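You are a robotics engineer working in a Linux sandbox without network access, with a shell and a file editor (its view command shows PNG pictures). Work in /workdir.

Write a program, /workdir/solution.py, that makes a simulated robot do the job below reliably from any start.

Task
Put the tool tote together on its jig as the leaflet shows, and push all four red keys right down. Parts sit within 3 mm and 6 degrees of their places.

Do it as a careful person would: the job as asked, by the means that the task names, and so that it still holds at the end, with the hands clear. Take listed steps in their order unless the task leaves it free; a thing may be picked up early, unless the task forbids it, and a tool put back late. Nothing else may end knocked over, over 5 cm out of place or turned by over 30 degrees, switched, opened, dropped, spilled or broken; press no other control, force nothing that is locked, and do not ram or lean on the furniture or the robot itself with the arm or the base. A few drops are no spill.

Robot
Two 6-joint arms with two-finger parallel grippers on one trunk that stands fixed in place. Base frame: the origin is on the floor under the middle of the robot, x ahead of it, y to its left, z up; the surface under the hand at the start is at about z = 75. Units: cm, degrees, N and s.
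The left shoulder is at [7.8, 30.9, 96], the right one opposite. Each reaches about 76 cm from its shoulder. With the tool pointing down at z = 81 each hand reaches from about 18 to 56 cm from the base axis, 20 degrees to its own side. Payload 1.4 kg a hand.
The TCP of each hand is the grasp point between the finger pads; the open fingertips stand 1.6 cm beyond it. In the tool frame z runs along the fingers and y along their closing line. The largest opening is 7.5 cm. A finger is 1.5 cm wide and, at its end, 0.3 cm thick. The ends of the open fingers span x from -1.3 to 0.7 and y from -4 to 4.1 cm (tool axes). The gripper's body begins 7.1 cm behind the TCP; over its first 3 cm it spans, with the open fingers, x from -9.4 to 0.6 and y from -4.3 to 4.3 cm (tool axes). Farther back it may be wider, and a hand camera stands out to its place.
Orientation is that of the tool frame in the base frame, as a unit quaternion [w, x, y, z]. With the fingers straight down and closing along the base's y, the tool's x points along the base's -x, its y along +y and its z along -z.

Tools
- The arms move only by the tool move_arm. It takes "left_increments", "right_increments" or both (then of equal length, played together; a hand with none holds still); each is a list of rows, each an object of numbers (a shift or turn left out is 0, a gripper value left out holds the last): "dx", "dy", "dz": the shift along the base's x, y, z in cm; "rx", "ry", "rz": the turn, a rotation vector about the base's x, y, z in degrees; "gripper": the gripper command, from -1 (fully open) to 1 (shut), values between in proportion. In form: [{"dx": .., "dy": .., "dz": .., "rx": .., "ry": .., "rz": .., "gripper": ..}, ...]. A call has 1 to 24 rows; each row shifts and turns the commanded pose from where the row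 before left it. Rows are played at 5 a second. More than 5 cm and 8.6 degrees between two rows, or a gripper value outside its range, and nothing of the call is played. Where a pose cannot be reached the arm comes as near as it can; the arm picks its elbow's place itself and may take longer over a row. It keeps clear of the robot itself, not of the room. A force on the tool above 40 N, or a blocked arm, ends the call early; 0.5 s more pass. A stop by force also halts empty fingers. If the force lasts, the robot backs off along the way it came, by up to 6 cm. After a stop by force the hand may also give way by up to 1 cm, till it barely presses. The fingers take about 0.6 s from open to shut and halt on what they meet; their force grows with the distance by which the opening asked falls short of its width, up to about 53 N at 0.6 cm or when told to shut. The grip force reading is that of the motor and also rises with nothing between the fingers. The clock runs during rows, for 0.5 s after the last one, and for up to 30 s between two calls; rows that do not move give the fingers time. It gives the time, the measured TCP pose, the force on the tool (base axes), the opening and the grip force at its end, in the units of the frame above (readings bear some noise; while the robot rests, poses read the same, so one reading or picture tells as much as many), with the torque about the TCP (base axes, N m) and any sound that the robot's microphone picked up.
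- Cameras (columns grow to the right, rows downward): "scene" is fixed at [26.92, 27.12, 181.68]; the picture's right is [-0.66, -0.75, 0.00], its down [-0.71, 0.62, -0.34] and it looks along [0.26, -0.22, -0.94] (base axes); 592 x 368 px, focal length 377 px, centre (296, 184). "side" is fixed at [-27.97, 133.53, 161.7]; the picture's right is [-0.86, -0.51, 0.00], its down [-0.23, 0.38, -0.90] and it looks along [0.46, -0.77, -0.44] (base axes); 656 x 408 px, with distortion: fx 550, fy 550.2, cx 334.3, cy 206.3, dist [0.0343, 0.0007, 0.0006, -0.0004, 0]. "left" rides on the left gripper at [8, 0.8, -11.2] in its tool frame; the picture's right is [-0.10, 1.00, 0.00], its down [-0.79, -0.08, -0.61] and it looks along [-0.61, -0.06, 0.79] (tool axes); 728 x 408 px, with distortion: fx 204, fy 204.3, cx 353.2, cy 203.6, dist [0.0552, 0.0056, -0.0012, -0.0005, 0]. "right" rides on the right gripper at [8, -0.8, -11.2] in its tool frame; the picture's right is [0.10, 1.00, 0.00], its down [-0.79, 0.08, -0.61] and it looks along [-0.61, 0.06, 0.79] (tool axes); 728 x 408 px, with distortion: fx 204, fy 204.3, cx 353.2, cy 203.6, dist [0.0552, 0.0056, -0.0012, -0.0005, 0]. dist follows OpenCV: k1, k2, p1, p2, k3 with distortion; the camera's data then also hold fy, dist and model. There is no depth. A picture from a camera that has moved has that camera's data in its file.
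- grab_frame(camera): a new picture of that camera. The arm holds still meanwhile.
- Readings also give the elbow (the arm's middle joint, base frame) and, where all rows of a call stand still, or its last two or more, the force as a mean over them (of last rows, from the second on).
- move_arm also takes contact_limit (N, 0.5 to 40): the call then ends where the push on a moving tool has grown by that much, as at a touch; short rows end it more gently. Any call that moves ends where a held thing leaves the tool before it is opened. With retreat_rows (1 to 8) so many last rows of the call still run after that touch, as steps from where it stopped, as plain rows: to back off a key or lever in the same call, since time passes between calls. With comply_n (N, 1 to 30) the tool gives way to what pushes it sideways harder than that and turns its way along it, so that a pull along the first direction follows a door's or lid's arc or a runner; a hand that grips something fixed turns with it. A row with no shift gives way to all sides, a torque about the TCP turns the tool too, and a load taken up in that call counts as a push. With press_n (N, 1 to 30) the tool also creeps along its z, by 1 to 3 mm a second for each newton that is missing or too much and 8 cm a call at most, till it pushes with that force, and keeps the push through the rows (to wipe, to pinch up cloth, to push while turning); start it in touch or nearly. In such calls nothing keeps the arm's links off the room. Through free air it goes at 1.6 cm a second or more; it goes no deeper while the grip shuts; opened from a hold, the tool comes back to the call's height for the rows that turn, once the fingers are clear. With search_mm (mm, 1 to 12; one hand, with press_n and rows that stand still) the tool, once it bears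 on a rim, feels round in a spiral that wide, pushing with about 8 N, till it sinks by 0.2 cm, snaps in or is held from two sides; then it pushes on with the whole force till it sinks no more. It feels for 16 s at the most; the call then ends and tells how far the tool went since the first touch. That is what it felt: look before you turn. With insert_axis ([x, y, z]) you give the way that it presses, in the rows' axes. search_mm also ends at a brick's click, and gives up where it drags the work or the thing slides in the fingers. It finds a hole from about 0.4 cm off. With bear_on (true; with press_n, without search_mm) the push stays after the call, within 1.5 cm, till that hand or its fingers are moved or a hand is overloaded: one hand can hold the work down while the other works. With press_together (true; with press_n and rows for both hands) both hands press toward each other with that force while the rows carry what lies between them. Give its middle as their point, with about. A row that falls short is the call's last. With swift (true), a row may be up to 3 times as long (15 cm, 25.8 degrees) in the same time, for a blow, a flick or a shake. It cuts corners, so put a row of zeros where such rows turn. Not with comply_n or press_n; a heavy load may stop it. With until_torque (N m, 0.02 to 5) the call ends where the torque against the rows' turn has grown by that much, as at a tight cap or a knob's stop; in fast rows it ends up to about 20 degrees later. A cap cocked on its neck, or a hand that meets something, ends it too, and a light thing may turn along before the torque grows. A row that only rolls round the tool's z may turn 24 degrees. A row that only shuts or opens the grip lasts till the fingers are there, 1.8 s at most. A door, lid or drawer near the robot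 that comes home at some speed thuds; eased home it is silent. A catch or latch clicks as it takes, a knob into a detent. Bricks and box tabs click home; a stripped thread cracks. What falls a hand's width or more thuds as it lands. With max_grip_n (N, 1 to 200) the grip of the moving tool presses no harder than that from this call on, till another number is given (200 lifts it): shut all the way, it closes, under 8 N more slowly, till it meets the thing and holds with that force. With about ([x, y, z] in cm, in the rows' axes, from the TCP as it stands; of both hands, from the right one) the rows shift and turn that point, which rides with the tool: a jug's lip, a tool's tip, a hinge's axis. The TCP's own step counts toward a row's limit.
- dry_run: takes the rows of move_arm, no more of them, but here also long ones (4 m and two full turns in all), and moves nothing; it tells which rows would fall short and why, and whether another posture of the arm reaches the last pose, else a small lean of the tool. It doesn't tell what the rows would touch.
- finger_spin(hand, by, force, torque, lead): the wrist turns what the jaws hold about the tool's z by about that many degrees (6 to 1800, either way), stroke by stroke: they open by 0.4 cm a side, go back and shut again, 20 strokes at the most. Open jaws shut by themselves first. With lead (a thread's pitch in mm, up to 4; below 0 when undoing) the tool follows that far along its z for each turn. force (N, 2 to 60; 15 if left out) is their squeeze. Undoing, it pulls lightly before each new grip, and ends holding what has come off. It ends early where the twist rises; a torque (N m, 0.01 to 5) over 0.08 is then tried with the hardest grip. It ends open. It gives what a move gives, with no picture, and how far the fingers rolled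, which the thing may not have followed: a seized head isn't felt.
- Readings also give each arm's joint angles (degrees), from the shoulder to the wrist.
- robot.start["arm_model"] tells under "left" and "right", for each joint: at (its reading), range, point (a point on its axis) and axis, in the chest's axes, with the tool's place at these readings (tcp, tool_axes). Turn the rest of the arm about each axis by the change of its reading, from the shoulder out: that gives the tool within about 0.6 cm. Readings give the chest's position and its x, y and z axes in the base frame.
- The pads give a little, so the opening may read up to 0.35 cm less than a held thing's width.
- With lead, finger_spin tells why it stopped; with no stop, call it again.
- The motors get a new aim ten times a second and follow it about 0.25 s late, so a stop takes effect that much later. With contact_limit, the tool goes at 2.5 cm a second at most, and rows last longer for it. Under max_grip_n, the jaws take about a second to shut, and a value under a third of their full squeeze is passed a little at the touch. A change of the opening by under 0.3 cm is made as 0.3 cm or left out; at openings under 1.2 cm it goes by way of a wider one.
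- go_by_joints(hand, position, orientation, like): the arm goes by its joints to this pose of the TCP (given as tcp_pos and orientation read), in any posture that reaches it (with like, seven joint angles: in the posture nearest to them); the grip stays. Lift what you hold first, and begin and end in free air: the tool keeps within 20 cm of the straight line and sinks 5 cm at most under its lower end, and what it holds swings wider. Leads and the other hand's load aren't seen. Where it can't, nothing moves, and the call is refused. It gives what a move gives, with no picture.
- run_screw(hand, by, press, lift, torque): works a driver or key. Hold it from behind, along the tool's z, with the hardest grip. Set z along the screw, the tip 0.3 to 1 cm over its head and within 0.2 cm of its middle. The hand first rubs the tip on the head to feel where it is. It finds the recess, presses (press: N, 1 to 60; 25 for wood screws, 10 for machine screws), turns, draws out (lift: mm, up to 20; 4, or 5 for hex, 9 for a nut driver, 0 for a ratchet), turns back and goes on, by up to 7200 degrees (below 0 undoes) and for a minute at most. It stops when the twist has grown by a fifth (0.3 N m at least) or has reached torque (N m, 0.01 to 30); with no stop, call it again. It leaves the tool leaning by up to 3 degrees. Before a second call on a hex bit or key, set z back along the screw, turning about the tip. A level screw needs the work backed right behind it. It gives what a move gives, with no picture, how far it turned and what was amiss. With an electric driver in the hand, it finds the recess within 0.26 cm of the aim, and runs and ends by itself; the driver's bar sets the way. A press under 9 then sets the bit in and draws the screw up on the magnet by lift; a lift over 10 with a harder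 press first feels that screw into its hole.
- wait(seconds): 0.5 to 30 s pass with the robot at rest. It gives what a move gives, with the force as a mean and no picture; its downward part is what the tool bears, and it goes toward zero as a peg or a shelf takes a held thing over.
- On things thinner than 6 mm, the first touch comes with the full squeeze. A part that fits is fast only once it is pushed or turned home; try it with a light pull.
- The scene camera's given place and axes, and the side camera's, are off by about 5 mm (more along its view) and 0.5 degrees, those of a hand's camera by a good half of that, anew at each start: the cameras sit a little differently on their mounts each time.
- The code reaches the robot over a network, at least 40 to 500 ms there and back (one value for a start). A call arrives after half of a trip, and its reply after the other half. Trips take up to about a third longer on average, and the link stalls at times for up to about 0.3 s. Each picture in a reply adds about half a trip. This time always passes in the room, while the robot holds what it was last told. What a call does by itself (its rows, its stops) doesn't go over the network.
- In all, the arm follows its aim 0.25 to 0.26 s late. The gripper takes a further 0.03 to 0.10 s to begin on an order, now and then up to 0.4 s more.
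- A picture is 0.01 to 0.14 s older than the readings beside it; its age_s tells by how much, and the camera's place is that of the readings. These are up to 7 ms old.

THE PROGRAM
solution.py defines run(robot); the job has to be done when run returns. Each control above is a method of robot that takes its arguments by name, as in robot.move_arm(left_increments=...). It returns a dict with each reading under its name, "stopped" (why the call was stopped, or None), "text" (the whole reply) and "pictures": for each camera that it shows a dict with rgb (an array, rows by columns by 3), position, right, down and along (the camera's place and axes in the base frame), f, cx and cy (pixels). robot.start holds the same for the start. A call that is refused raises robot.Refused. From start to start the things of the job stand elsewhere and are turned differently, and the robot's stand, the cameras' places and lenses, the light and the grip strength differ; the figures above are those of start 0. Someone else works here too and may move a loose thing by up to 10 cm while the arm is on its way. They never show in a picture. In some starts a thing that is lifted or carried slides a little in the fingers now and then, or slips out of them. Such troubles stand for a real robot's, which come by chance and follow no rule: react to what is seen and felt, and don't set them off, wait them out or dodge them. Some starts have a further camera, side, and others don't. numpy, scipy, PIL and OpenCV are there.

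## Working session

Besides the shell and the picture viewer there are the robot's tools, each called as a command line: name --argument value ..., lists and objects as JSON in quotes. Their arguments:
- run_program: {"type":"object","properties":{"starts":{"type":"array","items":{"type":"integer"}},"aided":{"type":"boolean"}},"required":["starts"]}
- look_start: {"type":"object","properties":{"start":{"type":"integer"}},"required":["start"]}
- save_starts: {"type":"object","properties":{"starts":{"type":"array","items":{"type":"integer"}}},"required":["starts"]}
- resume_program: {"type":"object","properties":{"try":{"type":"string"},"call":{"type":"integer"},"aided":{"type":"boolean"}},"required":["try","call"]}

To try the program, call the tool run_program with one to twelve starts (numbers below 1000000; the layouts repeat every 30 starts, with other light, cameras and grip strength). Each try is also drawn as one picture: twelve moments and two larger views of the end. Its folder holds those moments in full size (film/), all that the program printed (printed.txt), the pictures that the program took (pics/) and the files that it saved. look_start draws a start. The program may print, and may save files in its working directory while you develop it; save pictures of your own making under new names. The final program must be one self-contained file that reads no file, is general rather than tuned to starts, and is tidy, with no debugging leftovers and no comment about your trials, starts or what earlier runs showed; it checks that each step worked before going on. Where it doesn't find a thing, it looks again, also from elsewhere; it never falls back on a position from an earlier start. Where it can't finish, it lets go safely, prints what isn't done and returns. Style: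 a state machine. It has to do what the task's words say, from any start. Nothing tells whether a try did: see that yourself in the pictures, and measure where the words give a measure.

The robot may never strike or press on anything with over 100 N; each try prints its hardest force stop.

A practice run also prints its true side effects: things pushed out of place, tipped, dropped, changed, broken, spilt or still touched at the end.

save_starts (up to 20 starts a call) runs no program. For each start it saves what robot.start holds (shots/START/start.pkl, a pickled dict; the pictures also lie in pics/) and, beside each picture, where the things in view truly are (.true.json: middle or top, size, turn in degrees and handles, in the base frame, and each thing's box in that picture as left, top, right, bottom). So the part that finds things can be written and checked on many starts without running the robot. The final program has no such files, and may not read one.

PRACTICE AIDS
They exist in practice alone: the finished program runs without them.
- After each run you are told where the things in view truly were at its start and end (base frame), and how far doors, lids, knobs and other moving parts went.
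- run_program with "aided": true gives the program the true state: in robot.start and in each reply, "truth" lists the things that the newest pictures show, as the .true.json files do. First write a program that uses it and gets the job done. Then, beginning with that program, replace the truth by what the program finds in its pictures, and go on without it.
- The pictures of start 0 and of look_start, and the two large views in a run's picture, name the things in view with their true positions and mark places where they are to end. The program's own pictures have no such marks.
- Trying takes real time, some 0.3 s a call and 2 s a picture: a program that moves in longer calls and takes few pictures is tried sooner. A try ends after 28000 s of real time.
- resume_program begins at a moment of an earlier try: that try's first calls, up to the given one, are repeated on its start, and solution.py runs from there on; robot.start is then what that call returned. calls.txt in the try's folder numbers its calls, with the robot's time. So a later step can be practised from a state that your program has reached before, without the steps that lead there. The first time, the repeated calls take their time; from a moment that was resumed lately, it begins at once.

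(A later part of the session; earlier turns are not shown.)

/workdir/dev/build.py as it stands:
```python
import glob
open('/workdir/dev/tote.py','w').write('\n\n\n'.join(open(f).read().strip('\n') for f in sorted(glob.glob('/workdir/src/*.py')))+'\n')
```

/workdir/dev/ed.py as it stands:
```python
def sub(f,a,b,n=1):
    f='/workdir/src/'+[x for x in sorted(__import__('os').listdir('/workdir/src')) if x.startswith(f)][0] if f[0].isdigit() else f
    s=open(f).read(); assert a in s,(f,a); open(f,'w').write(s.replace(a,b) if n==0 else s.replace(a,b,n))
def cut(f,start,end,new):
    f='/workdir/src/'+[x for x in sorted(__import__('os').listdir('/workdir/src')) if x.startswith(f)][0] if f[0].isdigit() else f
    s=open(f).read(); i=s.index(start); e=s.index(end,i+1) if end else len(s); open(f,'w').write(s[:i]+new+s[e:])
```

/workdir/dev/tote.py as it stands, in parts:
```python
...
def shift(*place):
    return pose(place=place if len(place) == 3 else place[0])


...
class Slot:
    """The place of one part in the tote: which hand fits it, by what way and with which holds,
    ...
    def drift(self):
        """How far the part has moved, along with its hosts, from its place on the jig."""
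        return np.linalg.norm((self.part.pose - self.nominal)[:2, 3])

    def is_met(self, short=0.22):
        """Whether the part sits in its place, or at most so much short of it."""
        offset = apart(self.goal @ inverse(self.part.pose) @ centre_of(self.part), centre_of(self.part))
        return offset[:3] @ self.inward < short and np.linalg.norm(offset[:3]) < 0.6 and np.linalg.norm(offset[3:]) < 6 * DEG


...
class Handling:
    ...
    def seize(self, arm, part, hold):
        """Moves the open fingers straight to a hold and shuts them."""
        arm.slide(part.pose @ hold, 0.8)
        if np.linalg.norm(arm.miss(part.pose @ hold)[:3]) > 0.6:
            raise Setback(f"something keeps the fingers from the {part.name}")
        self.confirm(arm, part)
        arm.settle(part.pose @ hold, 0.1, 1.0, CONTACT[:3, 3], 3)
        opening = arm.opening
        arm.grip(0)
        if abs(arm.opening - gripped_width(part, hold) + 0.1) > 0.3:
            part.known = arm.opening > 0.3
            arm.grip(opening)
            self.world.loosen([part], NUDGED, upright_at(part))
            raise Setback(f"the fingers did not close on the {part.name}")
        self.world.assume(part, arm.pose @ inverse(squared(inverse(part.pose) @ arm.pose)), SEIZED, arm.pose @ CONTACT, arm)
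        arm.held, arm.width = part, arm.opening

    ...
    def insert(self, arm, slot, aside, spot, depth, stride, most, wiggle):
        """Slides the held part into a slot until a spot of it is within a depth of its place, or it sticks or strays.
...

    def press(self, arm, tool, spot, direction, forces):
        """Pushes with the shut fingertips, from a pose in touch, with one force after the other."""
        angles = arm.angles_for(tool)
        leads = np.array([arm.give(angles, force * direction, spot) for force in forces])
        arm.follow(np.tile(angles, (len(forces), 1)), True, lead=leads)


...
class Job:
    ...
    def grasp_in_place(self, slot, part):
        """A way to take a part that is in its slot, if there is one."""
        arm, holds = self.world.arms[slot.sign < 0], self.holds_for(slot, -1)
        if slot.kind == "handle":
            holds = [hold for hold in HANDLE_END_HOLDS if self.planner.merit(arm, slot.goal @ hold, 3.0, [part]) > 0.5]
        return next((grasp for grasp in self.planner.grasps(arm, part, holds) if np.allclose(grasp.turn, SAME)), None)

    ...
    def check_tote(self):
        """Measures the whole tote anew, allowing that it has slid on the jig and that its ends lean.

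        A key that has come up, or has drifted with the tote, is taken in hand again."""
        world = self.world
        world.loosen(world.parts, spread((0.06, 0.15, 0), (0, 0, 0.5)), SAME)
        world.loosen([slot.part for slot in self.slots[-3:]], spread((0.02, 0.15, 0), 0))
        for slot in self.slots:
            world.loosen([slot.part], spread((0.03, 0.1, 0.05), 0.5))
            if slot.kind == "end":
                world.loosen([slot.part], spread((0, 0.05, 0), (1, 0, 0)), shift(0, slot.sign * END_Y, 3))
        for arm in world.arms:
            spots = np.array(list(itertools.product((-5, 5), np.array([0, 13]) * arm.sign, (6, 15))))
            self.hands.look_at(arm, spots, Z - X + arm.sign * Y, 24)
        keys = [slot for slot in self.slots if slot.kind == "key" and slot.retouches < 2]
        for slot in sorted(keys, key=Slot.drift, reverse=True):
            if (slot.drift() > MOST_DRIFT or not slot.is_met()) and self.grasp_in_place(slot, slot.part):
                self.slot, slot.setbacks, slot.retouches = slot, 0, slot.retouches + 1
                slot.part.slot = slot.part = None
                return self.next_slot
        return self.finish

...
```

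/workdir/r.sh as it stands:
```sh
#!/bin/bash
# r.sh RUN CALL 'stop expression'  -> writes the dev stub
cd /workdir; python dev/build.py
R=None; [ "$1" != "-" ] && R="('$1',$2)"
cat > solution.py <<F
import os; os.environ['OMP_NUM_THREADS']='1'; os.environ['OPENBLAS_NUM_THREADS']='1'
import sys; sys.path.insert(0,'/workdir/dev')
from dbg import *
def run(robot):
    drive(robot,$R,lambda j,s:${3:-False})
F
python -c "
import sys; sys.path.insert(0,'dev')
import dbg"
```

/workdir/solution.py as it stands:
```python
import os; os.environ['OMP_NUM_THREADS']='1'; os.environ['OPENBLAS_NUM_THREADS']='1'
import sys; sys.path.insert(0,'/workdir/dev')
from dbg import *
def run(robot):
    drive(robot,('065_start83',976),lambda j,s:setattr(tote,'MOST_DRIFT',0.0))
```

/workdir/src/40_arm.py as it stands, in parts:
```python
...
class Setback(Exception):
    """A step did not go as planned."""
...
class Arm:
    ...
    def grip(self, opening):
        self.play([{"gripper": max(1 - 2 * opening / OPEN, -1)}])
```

```bash
cd /workdir && grep -v " look \|recapture" runs/067_start83/log.txt | cut -c1-210 | head -150
```

```text
[976] == check_tote right key of the handle t=0 (-0.03 0.12 -0.03 | 0.6 -0.1 -0.1) true(0.0 -12.0 12.8 y90 t0) est-true(-0.03 0.02 -0.03)
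[978]  travel r (-22.23 -47.23 26.75) miss (0.19 -0.06 0.08 | -0.2 0.0 -0.1) room 6
[980]  travel l (-5.42 21.38 20.59) miss (0.02 -0.27 0.23 | 0.4 -0.2 -0.1) room 38
[983]  travel l (-22.96 51.61 27.08) miss (-0.16 0.02 -0.07 | -0.7 0.2 0.3) room 6
[985]  travel r (-5.18 -21.07 20.68) miss (0.05 -0.30 0.23 | -0.2 -0.6 -0.1) room 38
[986] == next_slot left key of the handle t=1611
[986] == fetch left key of the handle t=1611
[986] == regrip left key of the handle t=1611
[988]  travel r (-22.28 -47.28 26.77) miss (0.29 -0.20 -0.03 | 0.5 -0.1 -0.2) room 6
[990]  travel l (0.11 14.38 17.68) miss (-0.12 -0.13 -0.03 | 0.2 -0.2 -0.1) room 19
[991]  confirm key (0.12 12.32 12.72) true(0.1 12.4 12.8 y-91 t0) est-true(0.02 -0.08 -0.08)
[992]  slide l  to (0.11 13.43 14.83) miss (-0.17 -0.09 -0.15 | 0.3 -0.2 -0.2) F [-2. -0.  0.]
[993]  confirm key (0.13 12.32 12.72) true(0.1 12.4 12.8 y-91 t0) est-true(0.03 -0.08 -0.08)
[994]  slide l  to (0.12 13.44 14.82) miss (-0.08 0.07 -0.10 | -0.2 0.2 0.1) F [ 5.  1. -1.]
[995]  grip l 0 -> 2.13
[995]  took left key merit 0.15 open 4.4 []
[995] == fit_key left key of the handle t=1626
[1000]  travel r (-7.23 10.09 18.22) miss (-0.52 0.10 -0.14 | -0.4 0.2 0.3) room 54
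[1000]  observer (-19.82 5.91 19.76)
[1002]  watch key at (0.01 0.14 -0.05 | -0.1 -0.4 -0.8) inhand (-0.04 -0.01 -0.02 | -0.0 0.2 -0.0) true(0.2 12.3 12.8 y-91 t0) est-true(-0.02 -0.00 -0.07)
[1004]  watch key at (0.00 0.14 -0.06 | 0.0 -0.3 -0.8) inhand (-0.04 -0.01 -0.03 | -0.0 0.0 -0.0) true(0.2 12.3 12.8 y-91 t0) est-true(-0.01 -0.00 -0.07)
[1006]  watch key at (0.01 0.15 -0.05 | 0.0 -0.4 -0.8) inhand (-0.03 -0.01 -0.04 | -0.1 0.1 0.0) true(0.2 12.3 12.8 y-91 t0) est-true(-0.01 -0.01 -0.06)
[1007]  slide l  to (-0.01 13.17 14.84) miss (-0.17 -0.03 0.01 | 0.1 0.1 -0.0) F [3. 1. 0.]
[1008]  slide l  to (-0.01 13.17 14.84) miss (-0.06 0.02 -0.00 | 0.1 0.1 0.1) F [ 6.  2. -1.]
[1010]  watch key at (-0.07 0.05 -0.07 | 0.1 -0.1 -0.1) inhand (-0.03 -0.01 -0.05 | -0.1 -0.2 0.1) true(0.0 12.2 12.8 y-90 t0) est-true(0.08 -0.06 -0.07)
[1010] == release left key of the handle t=1648
[1011]  grip l 3.33 -> 3.3
[1014] == seat_key left key of the handle t=1654 (0.12 0.06 -0.04 | -0.3 -0.2 0.0) true(0.0 12.2 12.8 y-90 t0) est-true(0.12 -0.04 -0.04)
[1015]  grip l 0 -> 0.0
[1018]  travel r (-22.26 -47.28 26.79) miss (-0.08 -0.52 0.10 | -0.0 0.2 -0.3) room 6
[1022]  travel l (0.11 12.29 19.10) miss (0.06 -0.12 0.25 | -0.1 -0.1 -0.2) room 6
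[1024]  slide l  to (0.11 11.99 17.40) miss (0.13 0.12 -0.13 | -0.1 -0.0 0.2) F [2. 0. 1.]
[1025]  slide l  to (0.11 11.99 17.40) miss (-0.02 0.07 -0.15 | 0.3 0.0 -0.0) F [-1. -1.  0.]
[1026]  slide l  to (0.11 11.99 17.40) miss (-0.08 -0.03 -0.06 | -0.1 0.2 -0.3) F [-0.  1.  1.]
[1027]  slide l  to (0.11 11.99 17.40) miss (-0.02 -0.00 -0.01 | 0.2 0.0 0.2) F [ 5. -2.  1.]
[1029]  press [ 0.   2.4  4.8  8.4 12.  12.  12.   7.2  3.6  0. ] miss (0.04 0.09 -0.20 | 0.1 0.2 0.1) F [4. 0. 3.] true(0.0 12.2 12.8 y-90 t0) est-true(0.10 -0.04 -0.04)
[1031] == check_fit left key of the handle t=1681 (0.10 0.06 -0.05 | -0.4 -0.4 -0.1) true(0.0 12.2 12.8 y-90 t0) est-true(0.10 -0.04 -0.05)
[1031] == next_slot left key of the handle t=1681 (0.10 0.06 -0.05 | -0.4 -0.4 -0.1) true(0.0 12.2 12.8 y-90 t0) est-true(0.10 -0.04 -0.05)
[1031] == check_tote left key of the handle t=1681 (0.10 0.06 -0.05 | -0.4 -0.4 -0.1) true(0.0 12.2 12.8 y-90 t0) est-true(0.10 -0.04 -0.05)
[1033]  travel l (-5.42 21.38 20.59) miss (-0.11 0.02 0.11 | -0.3 0.1 -0.0) room 38
[1036]  travel l (-22.89 51.49 27.07) miss (-0.14 -0.02 -0.09 | -0.3 0.0 0.3) room 6
[1038]  travel r (-5.18 -21.07 20.68) miss (-0.08 -0.17 -0.02 | -0.0 -0.2 -0.1) room 38
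[1039] == next_slot left key of the bottom t=1697
[1039] == fetch left key of the bottom t=1697
[1039] == regrip left key of the bottom t=1697
[1041]  travel r (-22.28 -47.26 26.76) miss (0.22 -0.06 -0.10 | 0.5 -0.0 -0.3) room 6
[1044]  travel l (0.07 14.28 8.59) miss (-0.03 -0.05 -0.08 | -0.3 -0.5 -0.1) room 19
[1045]  confirm key (0.06 12.19 3.66) true(0.1 12.3 3.6 y-90 t0) est-true(-0.04 -0.11 0.06)
[1046]  slide l  to (0.07 13.32 5.75) miss (0.15 0.01 -0.02 | 0.1 -0.0 0.1) F [ 4.  2. -3.]
[1047]  confirm key (0.06 12.18 3.66) true(0.1 12.3 3.6 y-90 t0) est-true(-0.04 -0.12 0.06)
[1048]  slide l  to (0.06 13.32 5.75) miss (-0.02 0.06 0.12 | -0.1 -0.1 -0.0) F [-5. -1.  0.]
[1049]  slide l  to (0.06 13.32 5.75) miss (0.13 0.00 0.08 | -0.2 -0.6 0.1) F [-0. -0. -0.]
[1050]  slide l  to (0.06 13.32 5.75) miss (-0.11 -0.02 -0.14 | 0.2 0.3 -0.1) F [ 0. -0.  1.]
[1051]  grip l 0 -> 2.1
[1051]  took left key merit 0.06 open 4.4 []
[1051] == fit_key left key of the bottom t=1717
[1051]  observer None
[1052]  watch key at (-0.01 -0.02 0.10 | -0.6 -0.5 -0.7) inhand (-0.14 -0.00 0.16 | -0.0 -0.2 0.0) true(0.1 12.3 3.7 y-91 t0) est-true(-0.01 -0.21 0.01)
[1053]  watch key at (0.00 -0.03 0.11 | -0.6 -0.5 -0.7) inhand (-0.14 -0.00 0.16 | -0.0 -0.2 0.0) true(0.1 12.3 3.7 y-91 t0) est-true(-0.01 -0.21 0.01)
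[1054]  stroke f [-0. -0. -0.]  to (0.00 0.00 -0.05 | at (0.01 -0.08 0.04 | -0.3 -0.1 -0.2) F [ 0. -0.  0.]
[1055]  watch key at (0.02 -0.03 0.02 | -0.3 -0.1 -0.1) inhand (-0.14 -0.00 0.16 | -0.0 -0.2 0.0) true(0.1 12.3 3.6 y-90 t0) est-true(0.03 -0.21 0.02)
[1056]  watch key at (0.03 -0.04 0.02 | -0.3 -0.1 -0.1) inhand (-0.14 -0.00 0.16 | -0.0 -0.2 0.0) true(0.1 12.3 3.6 y-90 t0) est-true(0.04 -0.22 0.02)
[1056] == release left key of the bottom t=1720
[1057]  grip l 3.3 -> 3.3
[1059] == seat_key left key of the bottom t=1724 (0.11 0.02 -0.01 | 0.0 0.0 0.0) true(0.1 12.3 3.6 y-90 t0) est-true(0.01 -0.18 -0.01)
[1060]  grip l 0 -> 1.86
[1063] ## left key of the bottom, seat_key: something holds the left arm back
[1063] == recover left key of the bottom t=1730 (0.11 0.02 -0.01 | 0.0 0.0 0.0) true(-0.5 14.1 11.0 y-90 t17) est-true(0.61 -1.98 -7.41)
[1066] == seat_key left key of the bottom t=1733 (0.11 0.02 -0.01 | 0.0 0.0 0.0) true(-0.4 13.8 11.5 y-90 t19) est-true(0.51 -1.68 -7.91)
[1067]  grip l 0 -> 1.89
[1071]  travel l (0.11 12.77 9.94) miss (-0.19 -1.09 -0.92 | -0.2 0.0 -0.4) room 8
[1074] ## left key of the bottom, seat_key: something holds the left arm back
[1074] == recover left key of the bottom t=1743 (0.11 0.02 -0.01 | 0.0 0.0 0.0) true(0.6 12.2 4.1 y-90 t4) est-true(-0.49 -0.08 -0.51)
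[1076] == seat_key left key of the bottom t=1745 (0.11 0.02 -0.01 | 0.0 0.0 0.0) true(0.2 11.9 6.4 y-90 t4) est-true(-0.09 0.22 -2.81)
[1077]  grip l 0 -> 1.86
[1081]  travel l (0.11 12.77 9.94) miss (-0.37 -0.90 -1.53 | 0.9 0.6 -0.3) room 8
[1084] ## left key of the bottom, seat_key: something holds the left arm back
[1084] == recover left key of the bottom t=1754 (0.11 0.02 -0.01 | 0.0 0.0 0.0) true(0.7 12.1 4.1 y-90 t5) est-true(-0.59 0.02 -0.51)
[1086] == seat_key left key of the bottom t=1756 (0.11 0.02 -0.01 | 0.0 0.0 0.0) true(0.4 11.9 6.6 y-90 t4) est-true(-0.29 0.22 -3.01)
[1087]  grip l 0 -> 1.86
[1091]  travel l (0.11 12.77 9.94) miss (-0.38 -0.70 -1.64 | 1.4 0.6 -0.3) room 8
[1094] ## left key of the bottom, seat_key: something holds the left arm back
[1094] == recover left key of the bottom t=1766 (0.11 0.02 -0.01 | 0.0 0.0 0.0) true(0.9 12.2 4.1 y-91 t5) est-true(-0.79 -0.08 -0.51)
[1096] == check_fit left key of the bottom t=1768 (0.11 0.02 -0.01 | 0.0 0.0 0.0) true(0.7 11.9 6.5 y-90 t4) est-true(-0.59 0.22 -2.91)
[1099] !! None ["left joints allow a turn about the tool's z of: [200.0, -40.0]", 'heard: thud']
[1100]  travel l (-4.01 22.32 8.00) miss (-0.57 0.10 -1.11 | 1.0 1.7 -0.4) room 38
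[1103]  travel l (-0.92 24.49 7.68) miss (-0.41 -0.09 -0.55 | 0.1 1.0 -0.3) room 44
[1104] ## left key of the bottom, check_fit: the left key of the bottom is not in its place
[1104] == recover left key of the bottom t=1780
[1106]  find key (3.46 13.90 0.99) [-0.95 -0.11  0.28] yaw -9 true(0.3 15.5 3.5 y-91 t3) est-true(3.16 -1.60 -2.51)
[1106] == next_slot left key of the bottom t=1785
[1106] == fetch left key of the bottom t=1785
[1108]  travel l (3.33 20.20 5.93) miss (-0.19 0.08 -0.37 | 0.4 0.1 0.1) room 19
[1109] ## left key of the bottom, fetch: the key is no longer where it was
[1109] == recover left key of the bottom t=1797
[1111] == next_slot left key of the bottom t=1799
[1111] == search left key of the bottom t=1799
[1113]  travel l (1.32 21.32 11.77) miss (-0.07 -0.17 0.00 | -0.1 0.1 -0.3) room 21
[1116]  travel l (2.41 18.12 13.92) miss (0.27 0.33 -0.08 | -0.1 0.1 0.8) room 15
[1119]  travel l (1.32 34.11 8.86) miss (-0.07 0.10 0.02 | 0.1 0.4 -0.1) room 21
[1124]  travel l (-4.73 29.11 9.64) miss (0.06 0.02 0.14 | -0.1 0.4 -0.2) room 28
[1129]  travel l (-13.16 11.83 12.47) miss (0.12 0.08 -0.21 | 0.1 0.1 0.3) room 36
[1132]  travel l (-14.16 -2.17 12.47) miss (0.03 -0.22 -0.11 | 0.0 0.2 -0.3) room 30
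[1137]  travel l (-14.73 29.11 9.64) miss (-0.23 0.13 -0.03 | -0.2 0.0 -0.2) room 34
[1140]  travel l (-22.91 51.59 27.07) miss (-0.04 0.09 -0.05 | 0.1 -0.1 0.4) room 5
[1142]  travel r (2.00 -17.61 15.15) miss (-0.41 0.16 -0.11 | -0.3 0.5 0.2) room 15
[1145]  travel r (-22.30 -47.23 26.76) miss (0.31 -0.23 0.16 | -0.7 -0.3 0.1) room 5
[1147]  travel l (-0.22 41.17 11.09) miss (-0.16 -0.11 -0.14 | -0.1 0.3 -0.4) room 6
[1150]  travel l (-3.16 38.83 12.47) miss (0.17 -0.07 0.25 | 0.2 -0.1 0.1) room 14
[1153]  travel l (-15.16 39.83 12.47) miss (-0.10 -0.06 -0.05 | 0.2 0.1 -0.0) room 8
[1156]  travel l (-22.96 51.52 27.08) miss (-0.12 0.20 0.05 | -0.1 -0.2 0.0) room 6
[1158]  travel r (-11.62 -18.51 12.33) miss (-0.14 -0.19 0.13 | 0.2 0.0 0.1) room 9
[1161]  travel r (2.38 -22.51 12.33) miss (-0.01 0.24 -0.07 | 0.1 0.4 0.1) room 20
[1164]  travel r (4.38 -38.51 12.33) miss (0.06 0.18 0.07 | 0.0 -0.0 -0.2) room 20
[1167]  travel r (-11.62 -36.51 12.33) miss (-0.15 -0.18 -0.10 | -0.0 -0.2 -0.0) room 35
[1168] == fetch left key of the bottom t=1882
[1168] ## left key of the bottom, fetch: no key is to be seen
[1168] == recover left key of the bottom t=1882
[1170] == next_slot left key of the bottom t=1885
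[1170] == search left key of the bottom t=1885
[1172]  travel r (-22.30 -47.19 26.78) miss (0.13 -0.23 0.07 | -0.1 0.2 0.1) room 6
[1174]  travel l (0.16 21.51 11.77) miss (-0.15 -0.22 -0.34 | 0.5 -0.0 -0.0) room 16
[1177]  travel l (0.05 15.81 13.92) miss (-0.13 -0.14 -0.05 | -0.2 0.2 0.0) room 12
[1180]  travel l (-2.35 24.02 7.54) miss (-0.23 0.09 0.13 | -0.2 -0.4 0.2) room 19
[1184]  travel l (-4.84 30.17 12.47) miss (0.21 0.11 0.18 | 0.2 -0.5 -0.2) room 22
[1187]  travel l (-13.79 13.17 9.64) miss (0.04 -0.13 0.26 | 0.0 0.4 -0.0) room 17
[1192]  travel l (-14.98 -0.60 9.64) miss (-0.09 -0.08 0.11 | 0.1 0.2 -0.0) room 12
[1197]  travel l (-14.84 30.17 12.47) miss (-0.16 0.02 -0.00 | 0.3 0.2 -0.1) room 22
[1200]  travel l (-22.90 51.47 27.10) miss (-0.14 0.20 0.07 | -0.3 -0.1 -0.2) room 6
[1202]  travel r (2.73 -20.34 13.74) miss (-0.35 0.17 -0.10 | -0.2 0.8 0.1) room 15
[1205]  travel r (-22.31 -47.27 26.78) miss (0.25 -0.15 -0.06 | -0.4 -0.4 -0.2) room 5
[1207]  travel l (7.21 37.86 17.29) miss (-0.17 0.07 -0.52 | 0.3 0.7 -0.0) room 12
[1210]  travel l (-2.84 43.17 12.47) miss (0.05 0.10 0.09 | -0.0 -0.5 0.2) room 28
[1213]  travel l (-14.84 44.17 12.47) miss (0.13 0.28 -0.01 | -0.0 -0.1 0.1) room 36
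[1216]  travel l (-22.99 51.51 27.08) miss (0.02 -0.06 -0.02 | -0.3 0.1 -0.0) room 6
[1218]  travel r (-9.24 -26.41 8.67) miss (-0.23 -0.19 0.01 | -0.1 0.1 0.1) room 26
[1222]  travel r (1.97 -22.41 14.69) miss (-0.21 0.19 -0.17 | 0.1 -0.1 0.2) room 5
[1225]  travel r (3.62 -33.49 12.33) miss (0.02 0.02 0.06 | 0.3 0.1 0.1) room 14
[1228]  travel r (-12.38 -31.49 12.33) miss (-0.07 -0.06 0.17 | -0.1 -0.0 -0.0) room 15
[1229] == fetch left key of the bottom t=1970
[1229] ## left key of the bottom, fetch: no key is to be seen
[1229] == recover left key of the bottom t=1970
[1231] == next_slot left key of the bottom t=1972
[1231] == search left key of the bottom t=1972
[1233]  travel r (-22.33 -47.24 26.76) miss (0.23 -0.11 -0.06 | 0.3 0.0 -0.1) room 6
[1235]  travel l (2.39 20.83 11.77) miss (-0.18 -0.38 -0.35 | 0.3 0.1 -0.2) room 17
[1238]  travel l (2.41 18.12 13.92) miss (0.04 -0.03 -0.15 | 0.0 -0.5 0.1) room 14
[1239]  find key (0.28 18.61 1.11) [-1.    0.03  0.01] yaw -30 true(0.3 15.5 3.5 y-91 t3) est-true(-0.02 3.11 -2.39)
[1239] == fetch left key of the bottom t=1987
[1241]  travel l (2.20 24.68 6.12) miss (-0.07 0.21 0.18 | -0.3 0.2 0.2) room 29
```

View /workdir/runs/067_start83/film.png

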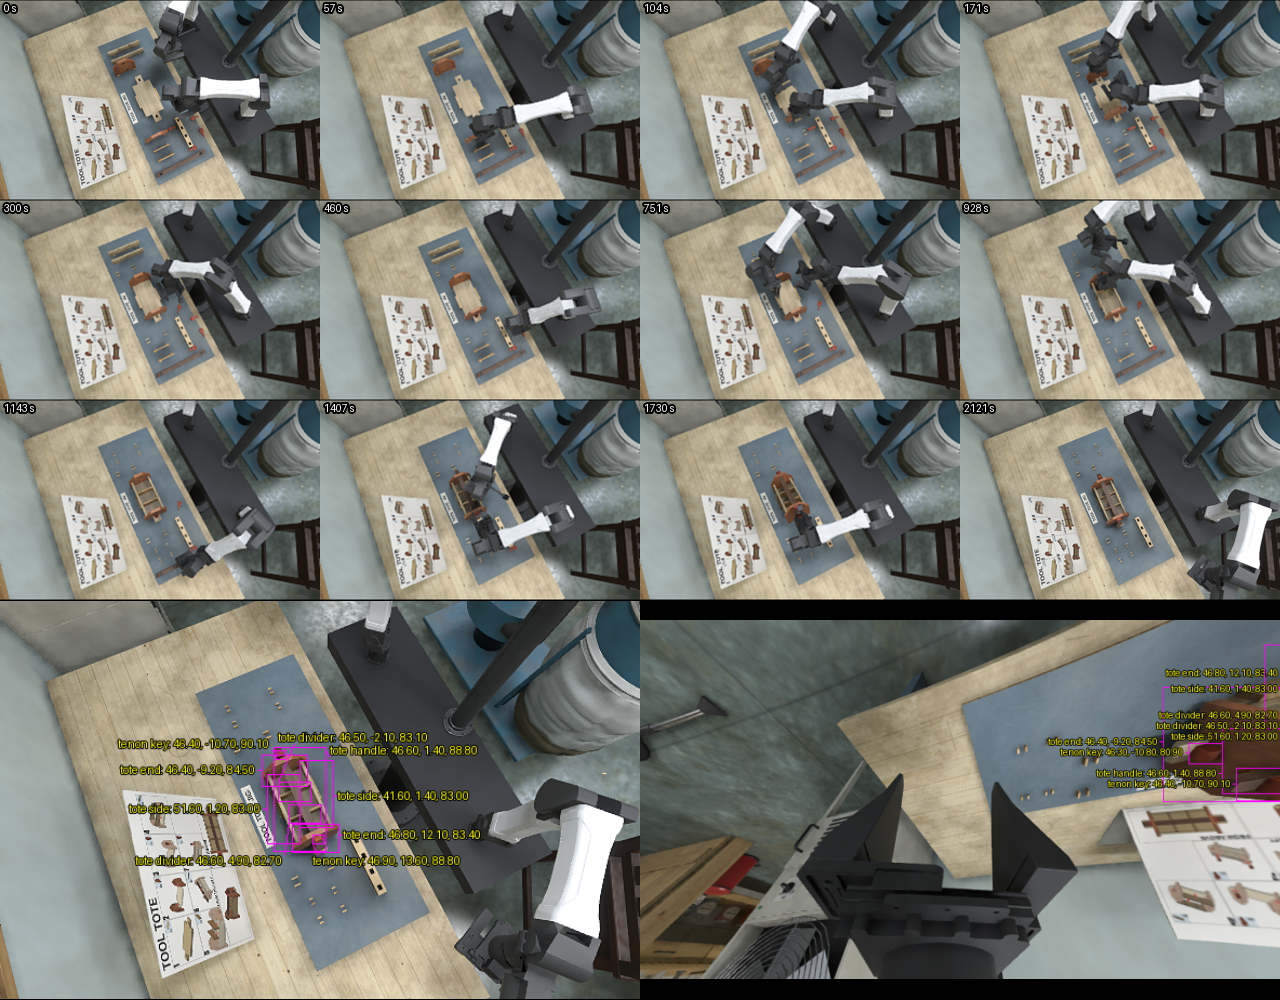

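```bash
cd /workdir && cat > /tmp/e2.py <<'E'
import sys; sys.path.insert(0,'/workdir/dev')
from ed import *
sub('70','''    def press(self, arm, tool''','''    def shut_empty(self, arm):
        opening = arm.opening
        arm.grip(0)
        if arm.opening > 0.3:
            arm.grip(opening)
            raise Setback("something is between the fingers")

    def press(self, arm, tool''')
sub('80','''        arm.grip(0)
        hands.go(arm, shift(0, 0.3 * s, 2.2) @ tool)''','''        hands.shut_empty(arm)
        hands.go(arm, shift(0, 0.3 * s, 2.2) @ tool)''')
sub('80','''        A key that has come up, or has drifted with the tote, is taken in hand again."""''','''        A key of the handle that has come up, or has drifted with the tote, is taken in hand again."""''')
sub('80','''        keys = [slot for slot in self.slots if slot.kind == "key" and slot.retouches < 2]
        for slot in sorted(keys, key=Slot.drift, reverse=True):
            if (slot.drift() > MOST_DRIFT or not slot.is_met()) and self.grasp_in_place(slot, slot.part):
''','''        for slot in sorted(self.slots[-2:], key=Slot.drift, reverse=True):
            amiss = slot.drift() > MOST_DRIFT or not slot.is_met()
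            if amiss and slot.retouches < 2 and self.grasp_in_place(slot, slot.part):
''')
E
python /tmp/e2.py; sed -n 95,251p src/40_arm.py; ./r.sh 065_start83 976 "setattr(tote,'MOST_DRIFT',0.0)" && sync
```

```text
        turn = spin("z", -swing)[..., :3, :3] @ turn
        pitch = np.pi - np.arctan2(turn[..., 0, 2], -turn[..., 2, 2])
        rest = spin("y", -pitch)[..., :3, :3] @ turn
        out = np.hypot(wrist[..., 0], wrist[..., 1]) - hand * np.sin(pitch) - self.links[1, 0]
        up = wrist[..., 2] - hand * np.cos(pitch) - self.links[1, 2]
        bend = np.arccos(np.clip((out ** 2 + up ** 2 - upper ** 2 - fore ** 2) / (2 * upper * fore), -1, 1))
        lift = np.arctan2(out, up) - np.arctan2(fore * np.sin(bend), upper + fore * np.cos(bend))
        return np.stack([swing, lift, bend, pitch - lift - bend, np.arctan2(-rest[..., 1, 2], rest[..., 2, 2]),
                         np.arctan2(-rest[..., 0, 1], rest[..., 0, 0])], -1)

    def error_terms(self, angles, side):
        """What each kind of joint error is multiplied by in this posture."""
        points, axes = self.joint_lines(angles)
        masses = np.concatenate([points[..., 2:5, :], carry(self.flange(angles), np.array([[-3, 0, -9]]))], -2)
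        weights = np.array([1.0, 0.9, 0.5, 0.8]) * (np.arange(6)[:, None] < np.array([2, 3, 4, 6]))
        levers = (weights[..., None] * (masses[..., None, :, :] - points[..., None, :])).sum(-2)
        load = (np.cross(Z, levers) * axes).sum(-1) / (1, 50, 50, 10, 10, 10)
        return np.stack(np.broadcast_arrays(1.0, load, -side, 1.0), -2)

    def error(self, angles, side):
        return (self.error_terms(angles, side) * self.errors).sum(-2)

    def place(self, angles):
        """Where the fingers truly are at these readings."""
        return self.base @ self.flange(angles + self.error(angles, self.side)) @ self.fingers

    def angles_for(self, tool):
        true = self.solve(inverse(self.base) @ tool @ inverse(self.fingers))
        return true - self.error(true - self.error(true, self.side), self.side)

    def room(self, angles):
        """How far the tightest joint stays inside its limits, in degrees."""
        return np.minimum(angles - self.lowest, self.highest - angles).min(-1) / DEG

    def eased_in(self, angles, ends):
        """Postures kept well inside the limits, where the arm is steadier, unless the given ends lie farther out."""
        lowest, highest = np.minimum(self.lowest + EASY_MARGIN, ends.min(0)), np.maximum(self.highest - EASY_MARGIN, ends.max(0))
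        return np.clip(angles + np.maximum(lowest[2] - angles[:, 2:3], 0) * DRAW_IN, lowest, highest)

    def refresh(self):
        self.pose = self.place(self.angles)

    @property
    def camera(self):
        return self.pose @ self.mount

    def link(self, size, camera=False):
        """How the fingers, or the camera, move with each of the unknowns."""
        points, axes = self.joint_lines(self.angles + self.error(self.angles, self.side))
        joints = adjoint(self.base) @ np.c_[np.cross(points, axes), axes].T
        out = np.zeros((6, size))
        out[:, self.block] = np.hstack([np.eye(6), adjoint(self.pose), adjoint(self.camera) * camera,
                                        *(joints * term for term in self.error_terms(self.angles, self.side))])
        return out

    def correct(self, step):
        step = step[self.block].reshape(-1, 6)
        self.base = twist(step[0]) @ self.base
        self.fingers, self.mount = self.fingers @ twist(step[1]), self.mount @ twist(step[2])
        self.errors = self.errors + step[3:]
        self.refresh()

    def take(self, reply):
        self.reading = self.read_pose(reply)
        before, self.angles = self.angles, self.solve(self.reading)
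        self.travelled += np.abs(self.angles - before).max()
        self.opening = reply[self.name + "_width"]
        self.force = np.array(reply[self.name + "_force"])
        self.refresh()

    def play(self, rows):
        """Returns why not all the rows were played, if so."""
        for first in range(0, len(rows), 24):
            reply = self.robot.move_arm(**{self.name + "_increments": rows[first:first + 24]})
            self.take(reply)
            self.other.take(reply)
            if reply["stopped"] or "out of reach" in reply["text"]:
                self.aim = self.angles.copy()
                return reply["stopped"] or "out of reach"
        return None

    def give(self, angles, force, spot):
        """How far the soft joints give when the hand exerts a force at a spot in the tool's frame."""
        points, axes = self.joint_lines(angles)
        levers = carry(self.flange(angles), np.array([spot])) - points
        return np.cross(axes, levers) @ (force @ self.base[:3, :3]) / STIFFNESS

    def rows(self, aims, most=(4.8, 8.4)):
        """The rows that take the command through joint angles, none longer than so many cm and degrees."""
        frames, rows = self.flange(np.vstack([self.aim, aims])), []
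        for start, end in zip(frames, frames[1:]):
            step = apart(end, start) / spread(1, 1)
            count = int((np.linalg.norm(step.reshape(2, 3), axis=1) / most).max()) + 1
            rows += [dict(zip(("dx", "dy", "dz", "rx", "ry", "rz"), (step / count).tolist())) for _ in range(count)]
        return rows

    def follow(self, path, touching=False, opening=None, lead=0.0):
        """Runs through joint angles, one a row, making up for the friction and play of the joints."""
        sides, side = [], self.side
        for step in np.diff([self.angles, *path], axis=0):
            side = np.clip(side + step / (0.12 * DEG), -1, 1)
            sides.append(side)
        if self.held:
            middle = carry(self.held.local, self.held.shape.outline).mean(0)
            lead = lead + self.give(path, KINDS[self.held.name].weight * Z, middle)
        aims = path + lead + self.bias + FRICTION_LAG * sides + self.errors[2] * (sides - self.side)
        rows = self.rows(aims)
        if opening is not None:
            rows[0]["gripper"] = 1 - 2 * opening / OPEN
        self.aim, self.side = aims[-1], side
        reason = self.play(rows)
        if reason and (self.held or "left the tool" not in reason):
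            raise Setback(f"the {self.name} arm was stopped: {reason}")
        if reason:
            self.follow(path[np.abs(path - self.angles).sum(1).argmin():], touching, opening)
        elif not touching and np.linalg.norm(self.miss(self.place(path[-1]))[:3]) > 2:
            self.ease_off()
            raise Setback(f"something holds the {self.name} arm back")
        elif not touching:
            lag = (aims - lead)[-1] - self.angles - FRICTION_LAG * self.side
            self.bias = np.clip(self.bias + 0.6 * np.clip(lag - self.bias, -DEG, DEG), -2 * DEG, 2 * DEG)

    def ease_off(self):
        """Takes the command back to where the arm is, so that it presses on nothing."""
        self.follow(self.angles[None], touching=True)

    def sweep(self, path, pace=2.6, opening=None):
        """Runs smoothly along evenly spaced joint angles."""
        steps = eased(rows_for(self.flange(path), pace)) * (len(path) - 1)
        self.follow(np.transpose([np.interp(steps, range(len(path)), joint) for joint in path.T]), opening=opening)

    def slide(self, goal, pace=1.2, touching=False):
        """Moves the fingers along a straight line."""
        count = rows_for([self.pose, goal], pace)
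        path = self.angles_for(between(self.pose, goal, eased(count)))
        if self.room(path[-1]) < -3:
            raise Setback(f"the {self.name} arm cannot reach that far")
        self.follow(path, touching)

    def miss(self, goal, spot=(0, 0, 0)):
        """How far a spot in the tool's frame is from where the goal would put it, and the turn left."""
        return apart(goal @ shift(spot), self.pose @ shift(spot))

    def settle(self, goal, shifts, turns=0.6, spot=(0, 0, 0), tries=5):
        """Corrects the pose until it is within the tolerances; returns whether it is."""
        for _ in range(tries):
            if (np.abs(self.miss(goal, spot)) < spread(shifts, turns)).all():
                return True
            self.slide(goal)
        return (np.abs(self.miss(goal, spot)) < spread(shifts, turns)).all()

    def parked(self):
        return np.array([45 * self.sign, 0, 78, 92, 0, 25 * self.sign]) * DEG

    def grip(self, opening):
        self.play([{"gripper": max(1 - 2 * opening / OPEN, -1)}])
```

resume_program --try "065_start83" --call 976 --aided true

```text
start 83: the program ran to its end; ended at 1926 s after 224 calls; force stops 0; side effects: none; picture: runs/068_start83/film.png
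truly, at the start (base frame, cm): tote end middle [51.5, -24.2, 83.4], turned -90.0 degrees; tote handle middle [45.5, 39.0, 76.9], turned 0.0 degrees; tote end middle [51.5, 20.2, 83.4], turned 90.0 degrees; tenon key middle [36.2, 34.9, 76.8], turned -1.0 degrees; tote side middle [46.5, -32.0, 78.6], turned 0.0 degrees; tenon key middle [26.9, 29.6, 76.8], turned 20.0 degrees; tote side middle [46.5, -38.0, 78.6], turned -180.0 degrees; tenon key middle [26.8, 20.0, 76.8], turned 178.0 degrees; tote divider middle [51.5, 27.0, 78.5], turned 0.0 degrees; tenon key middle [41.8, 19.8, 77.2], turned -92.0 degrees; tote divider middle [51.5, 32.5, 78.5], turned 0.0 degrees; tote bottom middle [46.5, -2.0, 78.7], turned -90.0 degrees; tool tote jig board middle [44.0, -2.0, 77.2], turned -90.0 degrees
truly, at the end (base frame, cm): tote end middle [46.4, -12.7, 83.4], turned -90.0 degrees; tote handle middle [46.5, -1.9, 88.3], turned -91.0 degrees; tote end middle [46.6, 8.8, 83.4], turned 90.0 degrees; tenon key middle [46.4, -14.1, 88.9], turned 89.0 degrees; tote side middle [41.5, -1.9, 82.4], turned 90.0 degrees; tenon key middle [46.5, -14.2, 79.7], turned 90.0 degrees; tote side middle [51.5, -1.9, 82.4], turned -90.0 degrees; tenon key middle [46.6, 10.3, 88.9], turned -90.0 degrees; tote divider middle [46.5, -5.4, 82.3], turned 0.0 degrees; tenon key middle [46.6, 10.3, 79.7], turned -90.0 degrees; tote divider middle [46.5, 1.6, 82.3], turned 0.0 degrees
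The tote is together, with all four keys down.
```

```bash
cd /workdir && grep "== \(check_tote\|release\|finish\|seat_key\)\|press\|##\|!!\|took" runs/068_start83/log.txt | cut -c1-210; ./r.sh 065_start87 782 && sync
```

```text
[976] == check_tote right key of the handle t=0 (-0.03 0.12 -0.03 | 0.6 -0.1 -0.1) true(0.0 -12.0 12.8 y90 t0) est-true(-0.03 0.02 -0.03)
[995]  took left key merit 0.14 open 4.4 []
[1011] == release left key of the handle t=1645
[1015] == seat_key left key of the handle t=1649 (0.14 0.06 0.04 | -0.2 -0.1 0.1) true(0.1 12.2 12.8 y-90 t0) est-true(0.04 -0.04 0.04)
[1030]  press [ 0.   2.4  4.8  8.4 12.  12.  12.   7.2  3.6  0. ] miss (-0.06 -0.03 -0.23 | 0.2 -0.0 -0.4) F [4. 0. 2.] true(0.1 12.2 12.8 y-90 t0) est-true(0.03 -0.04 0.04)
[1032] == check_tote left key of the handle t=1680 (0.12 0.06 -0.01 | -0.3 -0.2 -0.0) true(0.1 12.2 12.8 y-90 t0) est-true(0.02 -0.04 -0.01)
[1049]  took right key merit 0.00 open 4.4 []
[1061] == release right key of the handle t=1716
[1065] == seat_key right key of the handle t=1727 (-0.01 -0.01 -0.01 | 0.4 0.0 -0.1) true(-0.1 -12.1 12.8 y90 t0) est-true(0.09 -0.01 -0.01)
[1081]  press [ 0.   2.4  4.8  8.4 12.  12.  12.   7.2  3.6  0. ] miss (-0.04 -0.14 -0.23 | -0.5 0.7 -0.5) F [6. 0. 3.] true(-0.1 -12.1 12.8 y90 t0) est-true(0.08 -0.00 -0.01)
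[1083] == check_tote right key of the handle t=1753 (-0.03 -0.00 -0.02 | 0.4 -0.2 -0.0) true(-0.1 -12.1 12.8 y90 t0) est-true(0.07 -0.00 -0.02)
[1103]  took left key merit 0.09 open 4.4 []
[1115] == release left key of the handle t=1795
[1119] == seat_key left key of the handle t=1804 (0.14 0.03 -0.02 | -0.7 0.0 0.1) true(0.1 12.3 12.8 y-90 t0) est-true(0.04 -0.17 -0.02)
[1133]  press [ 0.   2.4  4.8  8.4 12.  12.  12.   7.2  3.6  0. ] miss (-0.12 0.08 -0.21 | 0.3 0.5 -0.2) F [-1.  2.  2.] true(0.1 12.2 12.8 y-90 t0) est-true(0.04 -0.08 -0.02)
[1135] == check_tote left key of the handle t=1826 (0.14 0.02 0.03 | -0.7 -0.1 0.1) true(0.1 12.2 12.8 y-90 t0) est-true(0.04 -0.08 0.03)
[1154]  took right key merit 0.06 open 4.4 []
[1166] == release right key of the handle t=1865
[1170] == seat_key right key of the handle t=1876 (-0.08 -0.03 -0.06 | 0.6 -0.1 0.0) true(-0.1 -12.1 12.8 y89 t0) est-true(0.02 -0.03 -0.06)
[1186]  press [ 0.   2.4  4.8  8.4 12.  12.  12.   7.2  3.6  0. ] miss (-0.06 -0.18 -0.31 | -0.5 0.5 -0.1) F [-1. -2.  1.] true(-0.1 -12.1 12.8 y89 t0) est-true(0.01 -0.03 -0.06)
[1188] == check_tote right key of the handle t=1902 (-0.09 -0.02 -0.11 | 0.7 -0.2 0.1) true(-0.1 -12.1 12.8 y89 t0) est-true(0.01 -0.02 -0.11)
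[1198] == finish right key of the handle t=1921 (-0.14 -0.00 -0.10 | 0.6 -0.2 -0.0) true(-0.1 -12.1 12.8 y89 t0) est-true(-0.04 -0.00 -0.10)
[1198] ## The tote is together, with all four keys down.
```

resume_program --try "065_start87" --call 782 --aided true

```text
start 87: the program ran to its end; ended at 1231 s after 32 calls; force stops 0; side effects: none; picture: runs/069_start87/film.png
truly, at the start (base frame, cm): tote end middle [56.5, -19.2, 83.4], turned -90.0 degrees; tote handle middle [50.5, 44.0, 76.9], turned 0.0 degrees; tote end middle [56.5, 25.2, 83.4], turned 90.0 degrees; tenon key middle [35.4, 39.4, 76.8], turned 59.0 degrees; tote side middle [51.5, -27.0, 78.6], turned 0.0 degrees; tenon key middle [36.7, 32.7, 76.8], turned -69.0 degrees; tote side middle [51.5, -33.0, 78.6], turned 180.0 degrees; tenon key middle [44.9, 28.1, 76.8], turned -116.0 degrees; tote divider middle [56.5, 32.0, 78.5], turned 0.0 degrees; tenon key middle [33.9, 26.0, 76.8], turned -83.0 degrees; tote divider middle [56.5, 37.5, 78.5], turned 0.0 degrees; tote bottom middle [51.5, 3.0, 78.7], turned -90.0 degrees; tool tote jig board middle [49.0, 3.0, 77.2], turned -90.0 degrees
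truly, at the end (base frame, cm): tote end middle [51.5, -7.8, 83.4], turned -90.0 degrees; tote handle middle [51.5, 3.0, 88.3], turned -90.0 degrees; tote end middle [51.6, 13.8, 83.4], turned 90.0 degrees; tenon key middle [51.6, 15.2, 88.9], turned -90.0 degrees; tote side middle [46.5, 3.1, 82.4], turned 90.0 degrees; tenon key middle [51.6, 15.2, 79.7], turned -90.0 degrees; tote side middle [56.5, 3.1, 82.4], turned -90.0 degrees; tenon key middle [51.5, -9.2, 88.9], turned 89.0 degrees; tote divider middle [51.5, -0.4, 82.3], turned 0.0 degrees; tenon key middle [51.5, -9.2, 79.7], turned 90.0 degrees; tote divider middle [51.5, 6.6, 82.3], turned 0.0 degrees
The tote is together, with all four keys down.
```

```bash
cd /workdir && python dev/build.py && cp dev/tote.py solution.py && cp solution.py final_v2.py && diff final_v1.py solution.py; python -m pyflakes solution.py 2>&1 | head; awk 'length>130' solution.py | wc -l; head -40 solution.py; md5sum solution.py; sync
```

```text
209a210
> END_HEIGHT = 14.6
227c228
<     panel = bevel(box(-6.6, 6.6, -0.7, 0.7, 0, 14.6), "xz", (2.6, 14.6), (6.6, 9), MIRROR_ONE)
---
>     panel = bevel(box(-6.6, 6.6, -0.7, 0.7, 0, END_HEIGHT), "xz", (2.6, END_HEIGHT), (6.6, 9), MIRROR_ONE)
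845c846
<         self.part, self.setbacks, self.relays = None, 0, 0
---
>         self.part, self.setbacks, self.relays, self.retouches = None, 0, 0, 0
886,887c887,892
<     def is_met(self):
<         """Whether the part sits in its place."""
---
>     def drift(self):
>         """How far the part has moved, along with its hosts, from its place on the jig."""
>         return np.linalg.norm((self.part.pose - self.nominal)[:2, 3])
> 
>     def is_met(self, short=0.22):
>         """Whether the part sits in its place, or at most so much short of it."""
889c894
<         return offset[:3] @ self.inward < 0.22 and np.linalg.norm(offset[:3]) < 0.6 and np.linalg.norm(offset[3:]) < 6 * DEG
---
>         return offset[:3] @ self.inward < short and np.linalg.norm(offset[:3]) < 0.6 and np.linalg.norm(offset[3:]) < 6 * DEG
1213,1215c1218,1220
< def slid(part):
<     """How far a part may have moved between the pads, in their axes; a small one can also sit askew."""
<     return spread((0.5, 0.02, 0.5), (3, 6, 3) if part.name == "key" else (0.3, 6, 0.5))
---
> # How far a part may have moved between the pads, in their axes; a key can also sit a little askew.
> SLID = spread((0.5, 0.02, 0.5), (0.3, 6, 0.5))
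> KEY_SLID = spread((0.5, 0.02, 0.5), (2, 6, 2))
1311c1316
<                         np.diag((2 * slid(self.part)) ** 2), 4, 120) @ held, 0
---
>                         np.diag((2 * SLID) ** 2), 4, 120) @ held, 0
1845c1850,1851
<             self.world.recapture(eye, view, part, slid(part), arm.pose @ CONTACT, [place for place, _ in found])
---
>             self.world.recapture(eye, view, part, KEY_SLID if part.name == "key" else SLID, arm.pose @ CONTACT,
>                                  [place for place, _ in found])
1909a1916,1922
>     def shut_empty(self, arm):
>         opening = arm.opening
>         arm.grip(0)
>         if arm.opening > 0.3:
>             arm.grip(opening)
>             raise Setback("something is between the fingers")
> 
1920a1934
> TOLERANCE, MOST_DRIFT = 0.3, 0.24
2083a2098,2104
>     def grasp_in_place(self, slot, part):
>         """A way to take a part that is in its slot, if there is one."""
>         arm, holds = self.world.arms[slot.sign < 0], self.holds_for(slot, -1)
>         if slot.kind == "handle":
>             holds = [hold for hold in HANDLE_END_HOLDS if self.planner.merit(arm, slot.goal @ hold, 3.0, [part]) > 0.5]
>         return next((grasp for grasp in self.planner.grasps(arm, part, holds) if np.allclose(grasp.turn, SAME)), None)
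> 
2088,2091c2109
<         holds = self.holds_for(slot, -1)
<         if slot.kind == "handle":
<             holds = [hold for hold in HANDLE_END_HOLDS if self.planner.merit(self.arm, slot.goal @ hold, 3.0, [part]) > 0.5]
<         grasp = next((grasp for grasp in self.planner.grasps(self.arm, part, holds) if np.allclose(grasp.turn, SAME)), None)
---
>         grasp = self.grasp_in_place(slot, part)
2216c2234
<         """Pushes the key right down with the shut fingertips."""
---
>         """Pushes the key right down with the shut fingertips; beside an end they stay far enough out to clear it."""
2221,2222c2239,2241
<         tools = [tool_at(top + (0, (1.15 * np.cos(lean * DEG) - 0.6) * s, 0), -90 * s, lean, 180) @ shift(-corner)
<                  for lean in (8, 15, 22, 30, 40)]
---
>         leans = np.array([8, 15, 22, 30, 40])
>         outward = 1.15 * np.cos(leans * DEG) - 0.6 if top[2] < END_HEIGHT else np.zeros(len(leans))
>         tools = [tool_at(top + out * s * Y, -90 * s, lean, 180) @ shift(-corner) for lean, out in zip(leans, outward)]
2224c2243
<         arm.grip(0)
---
>         hands.shut_empty(arm)
2250,2252c2269,2279
<         for part in self.world.parts:
<             self.world.loosen([part], spread(0.05, 0.5))
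<         for arm in self.world.arms:
---
>         """Measures the whole tote anew, allowing that it has slid on the jig and that its ends lean.
> 
>         A key of the handle that has come up, or has drifted with the tote, is taken in hand again."""
>         world = self.world
>         world.loosen(world.parts, spread((0.06, 0.15, 0), (0, 0, 0.5)), SAME)
>         world.loosen([slot.part for slot in self.slots[-3:]], spread((0.02, 0.15, 0), 0))
>         for slot in self.slots:
>             world.loosen([slot.part], spread((0.03, 0.1, 0.05), 0.5))
>             if slot.kind == "end":
>                 world.loosen([slot.part], spread((0, 0.05, 0), (1, 0, 0)), shift(0, slot.sign * END_Y, 3))
>         for arm in world.arms:
2255,2260c2282,2288
<         raised = [slot for slot in self.slots if slot.kind == "key" and not slot.is_met() and slot.setbacks < 2]
<         if not raised:
<             return self.finish
<         self.slot = raised[0]
<         self.slot.part.slot = self.slot.part = None
<         raise Setback("it has come up")
---
>         for slot in sorted(self.slots[-2:], key=Slot.drift, reverse=True):
>             amiss = slot.drift() > MOST_DRIFT or not slot.is_met()
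>             if amiss and slot.retouches < 2 and self.grasp_in_place(slot, slot.part):
>                 self.slot, slot.setbacks, slot.retouches = slot, 0, slot.retouches + 1
>                 slot.part.slot = slot.part = None
>                 return self.next_slot
>         return self.finish
2310c2338
<         undone = [slot.label for slot in self.slots[1:] if slot.part is None or not slot.is_met()]
---
>         undone = [slot.label for slot in self.slots[1:] if slot.part is None or not slot.is_met(TOLERANCE)]
python3.13: No module named pyflakes
2
"""Puts the tool tote together on its jig, in the order of the leaflet.

The parts and the jig are modelled as solids. Every picture of a hand camera is matched against
these solids, which tells where the parts are and how far each arm is from its readings.
Lengths are in cm. Poses are 4 x 4 matrices in the jig's frame: the origin lies on the board under
the middle of the tote, x points away from the robot, y to its left and z up.
"""
import contextlib
import functools
import itertools
from typing import NamedTuple

import cv2
import numpy as np
from scipy.optimize import least_squares
from scipy.spatial import cKDTree
from scipy.spatial.transform import Rotation

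DEG = np.pi / 180
X, Y, Z = np.eye(3)


# ---------------------------------------------------------------- rigid motions

def pose(turn=np.eye(3), place=(0, 0, 0)):
    place = np.asarray(place, float)
    out = np.zeros(np.broadcast_shapes(turn.shape[:-2], place.shape[:-1]) + (4, 4))
    out[..., :3, :3], out[..., :3, 3], out[..., 3, 3] = turn, place, 1
    return out


def shift(*place):
    return pose(place=place if len(place) == 3 else place[0])


def spin(axis, angle):
    """Turn about the x, y or z axis by an angle, or by each of many angles."""
    i, j = {"x": (1, 2), "y": (2, 0), "z": (0, 1)}[axis]
    out = np.tile(np.eye(4), np.shape(angle) + (1, 1))
    out[..., i, i] = out[..., j, j] = np.cos(angle)
b82a10ecdecea6db319ce3014ffd96f1  solution.py
```

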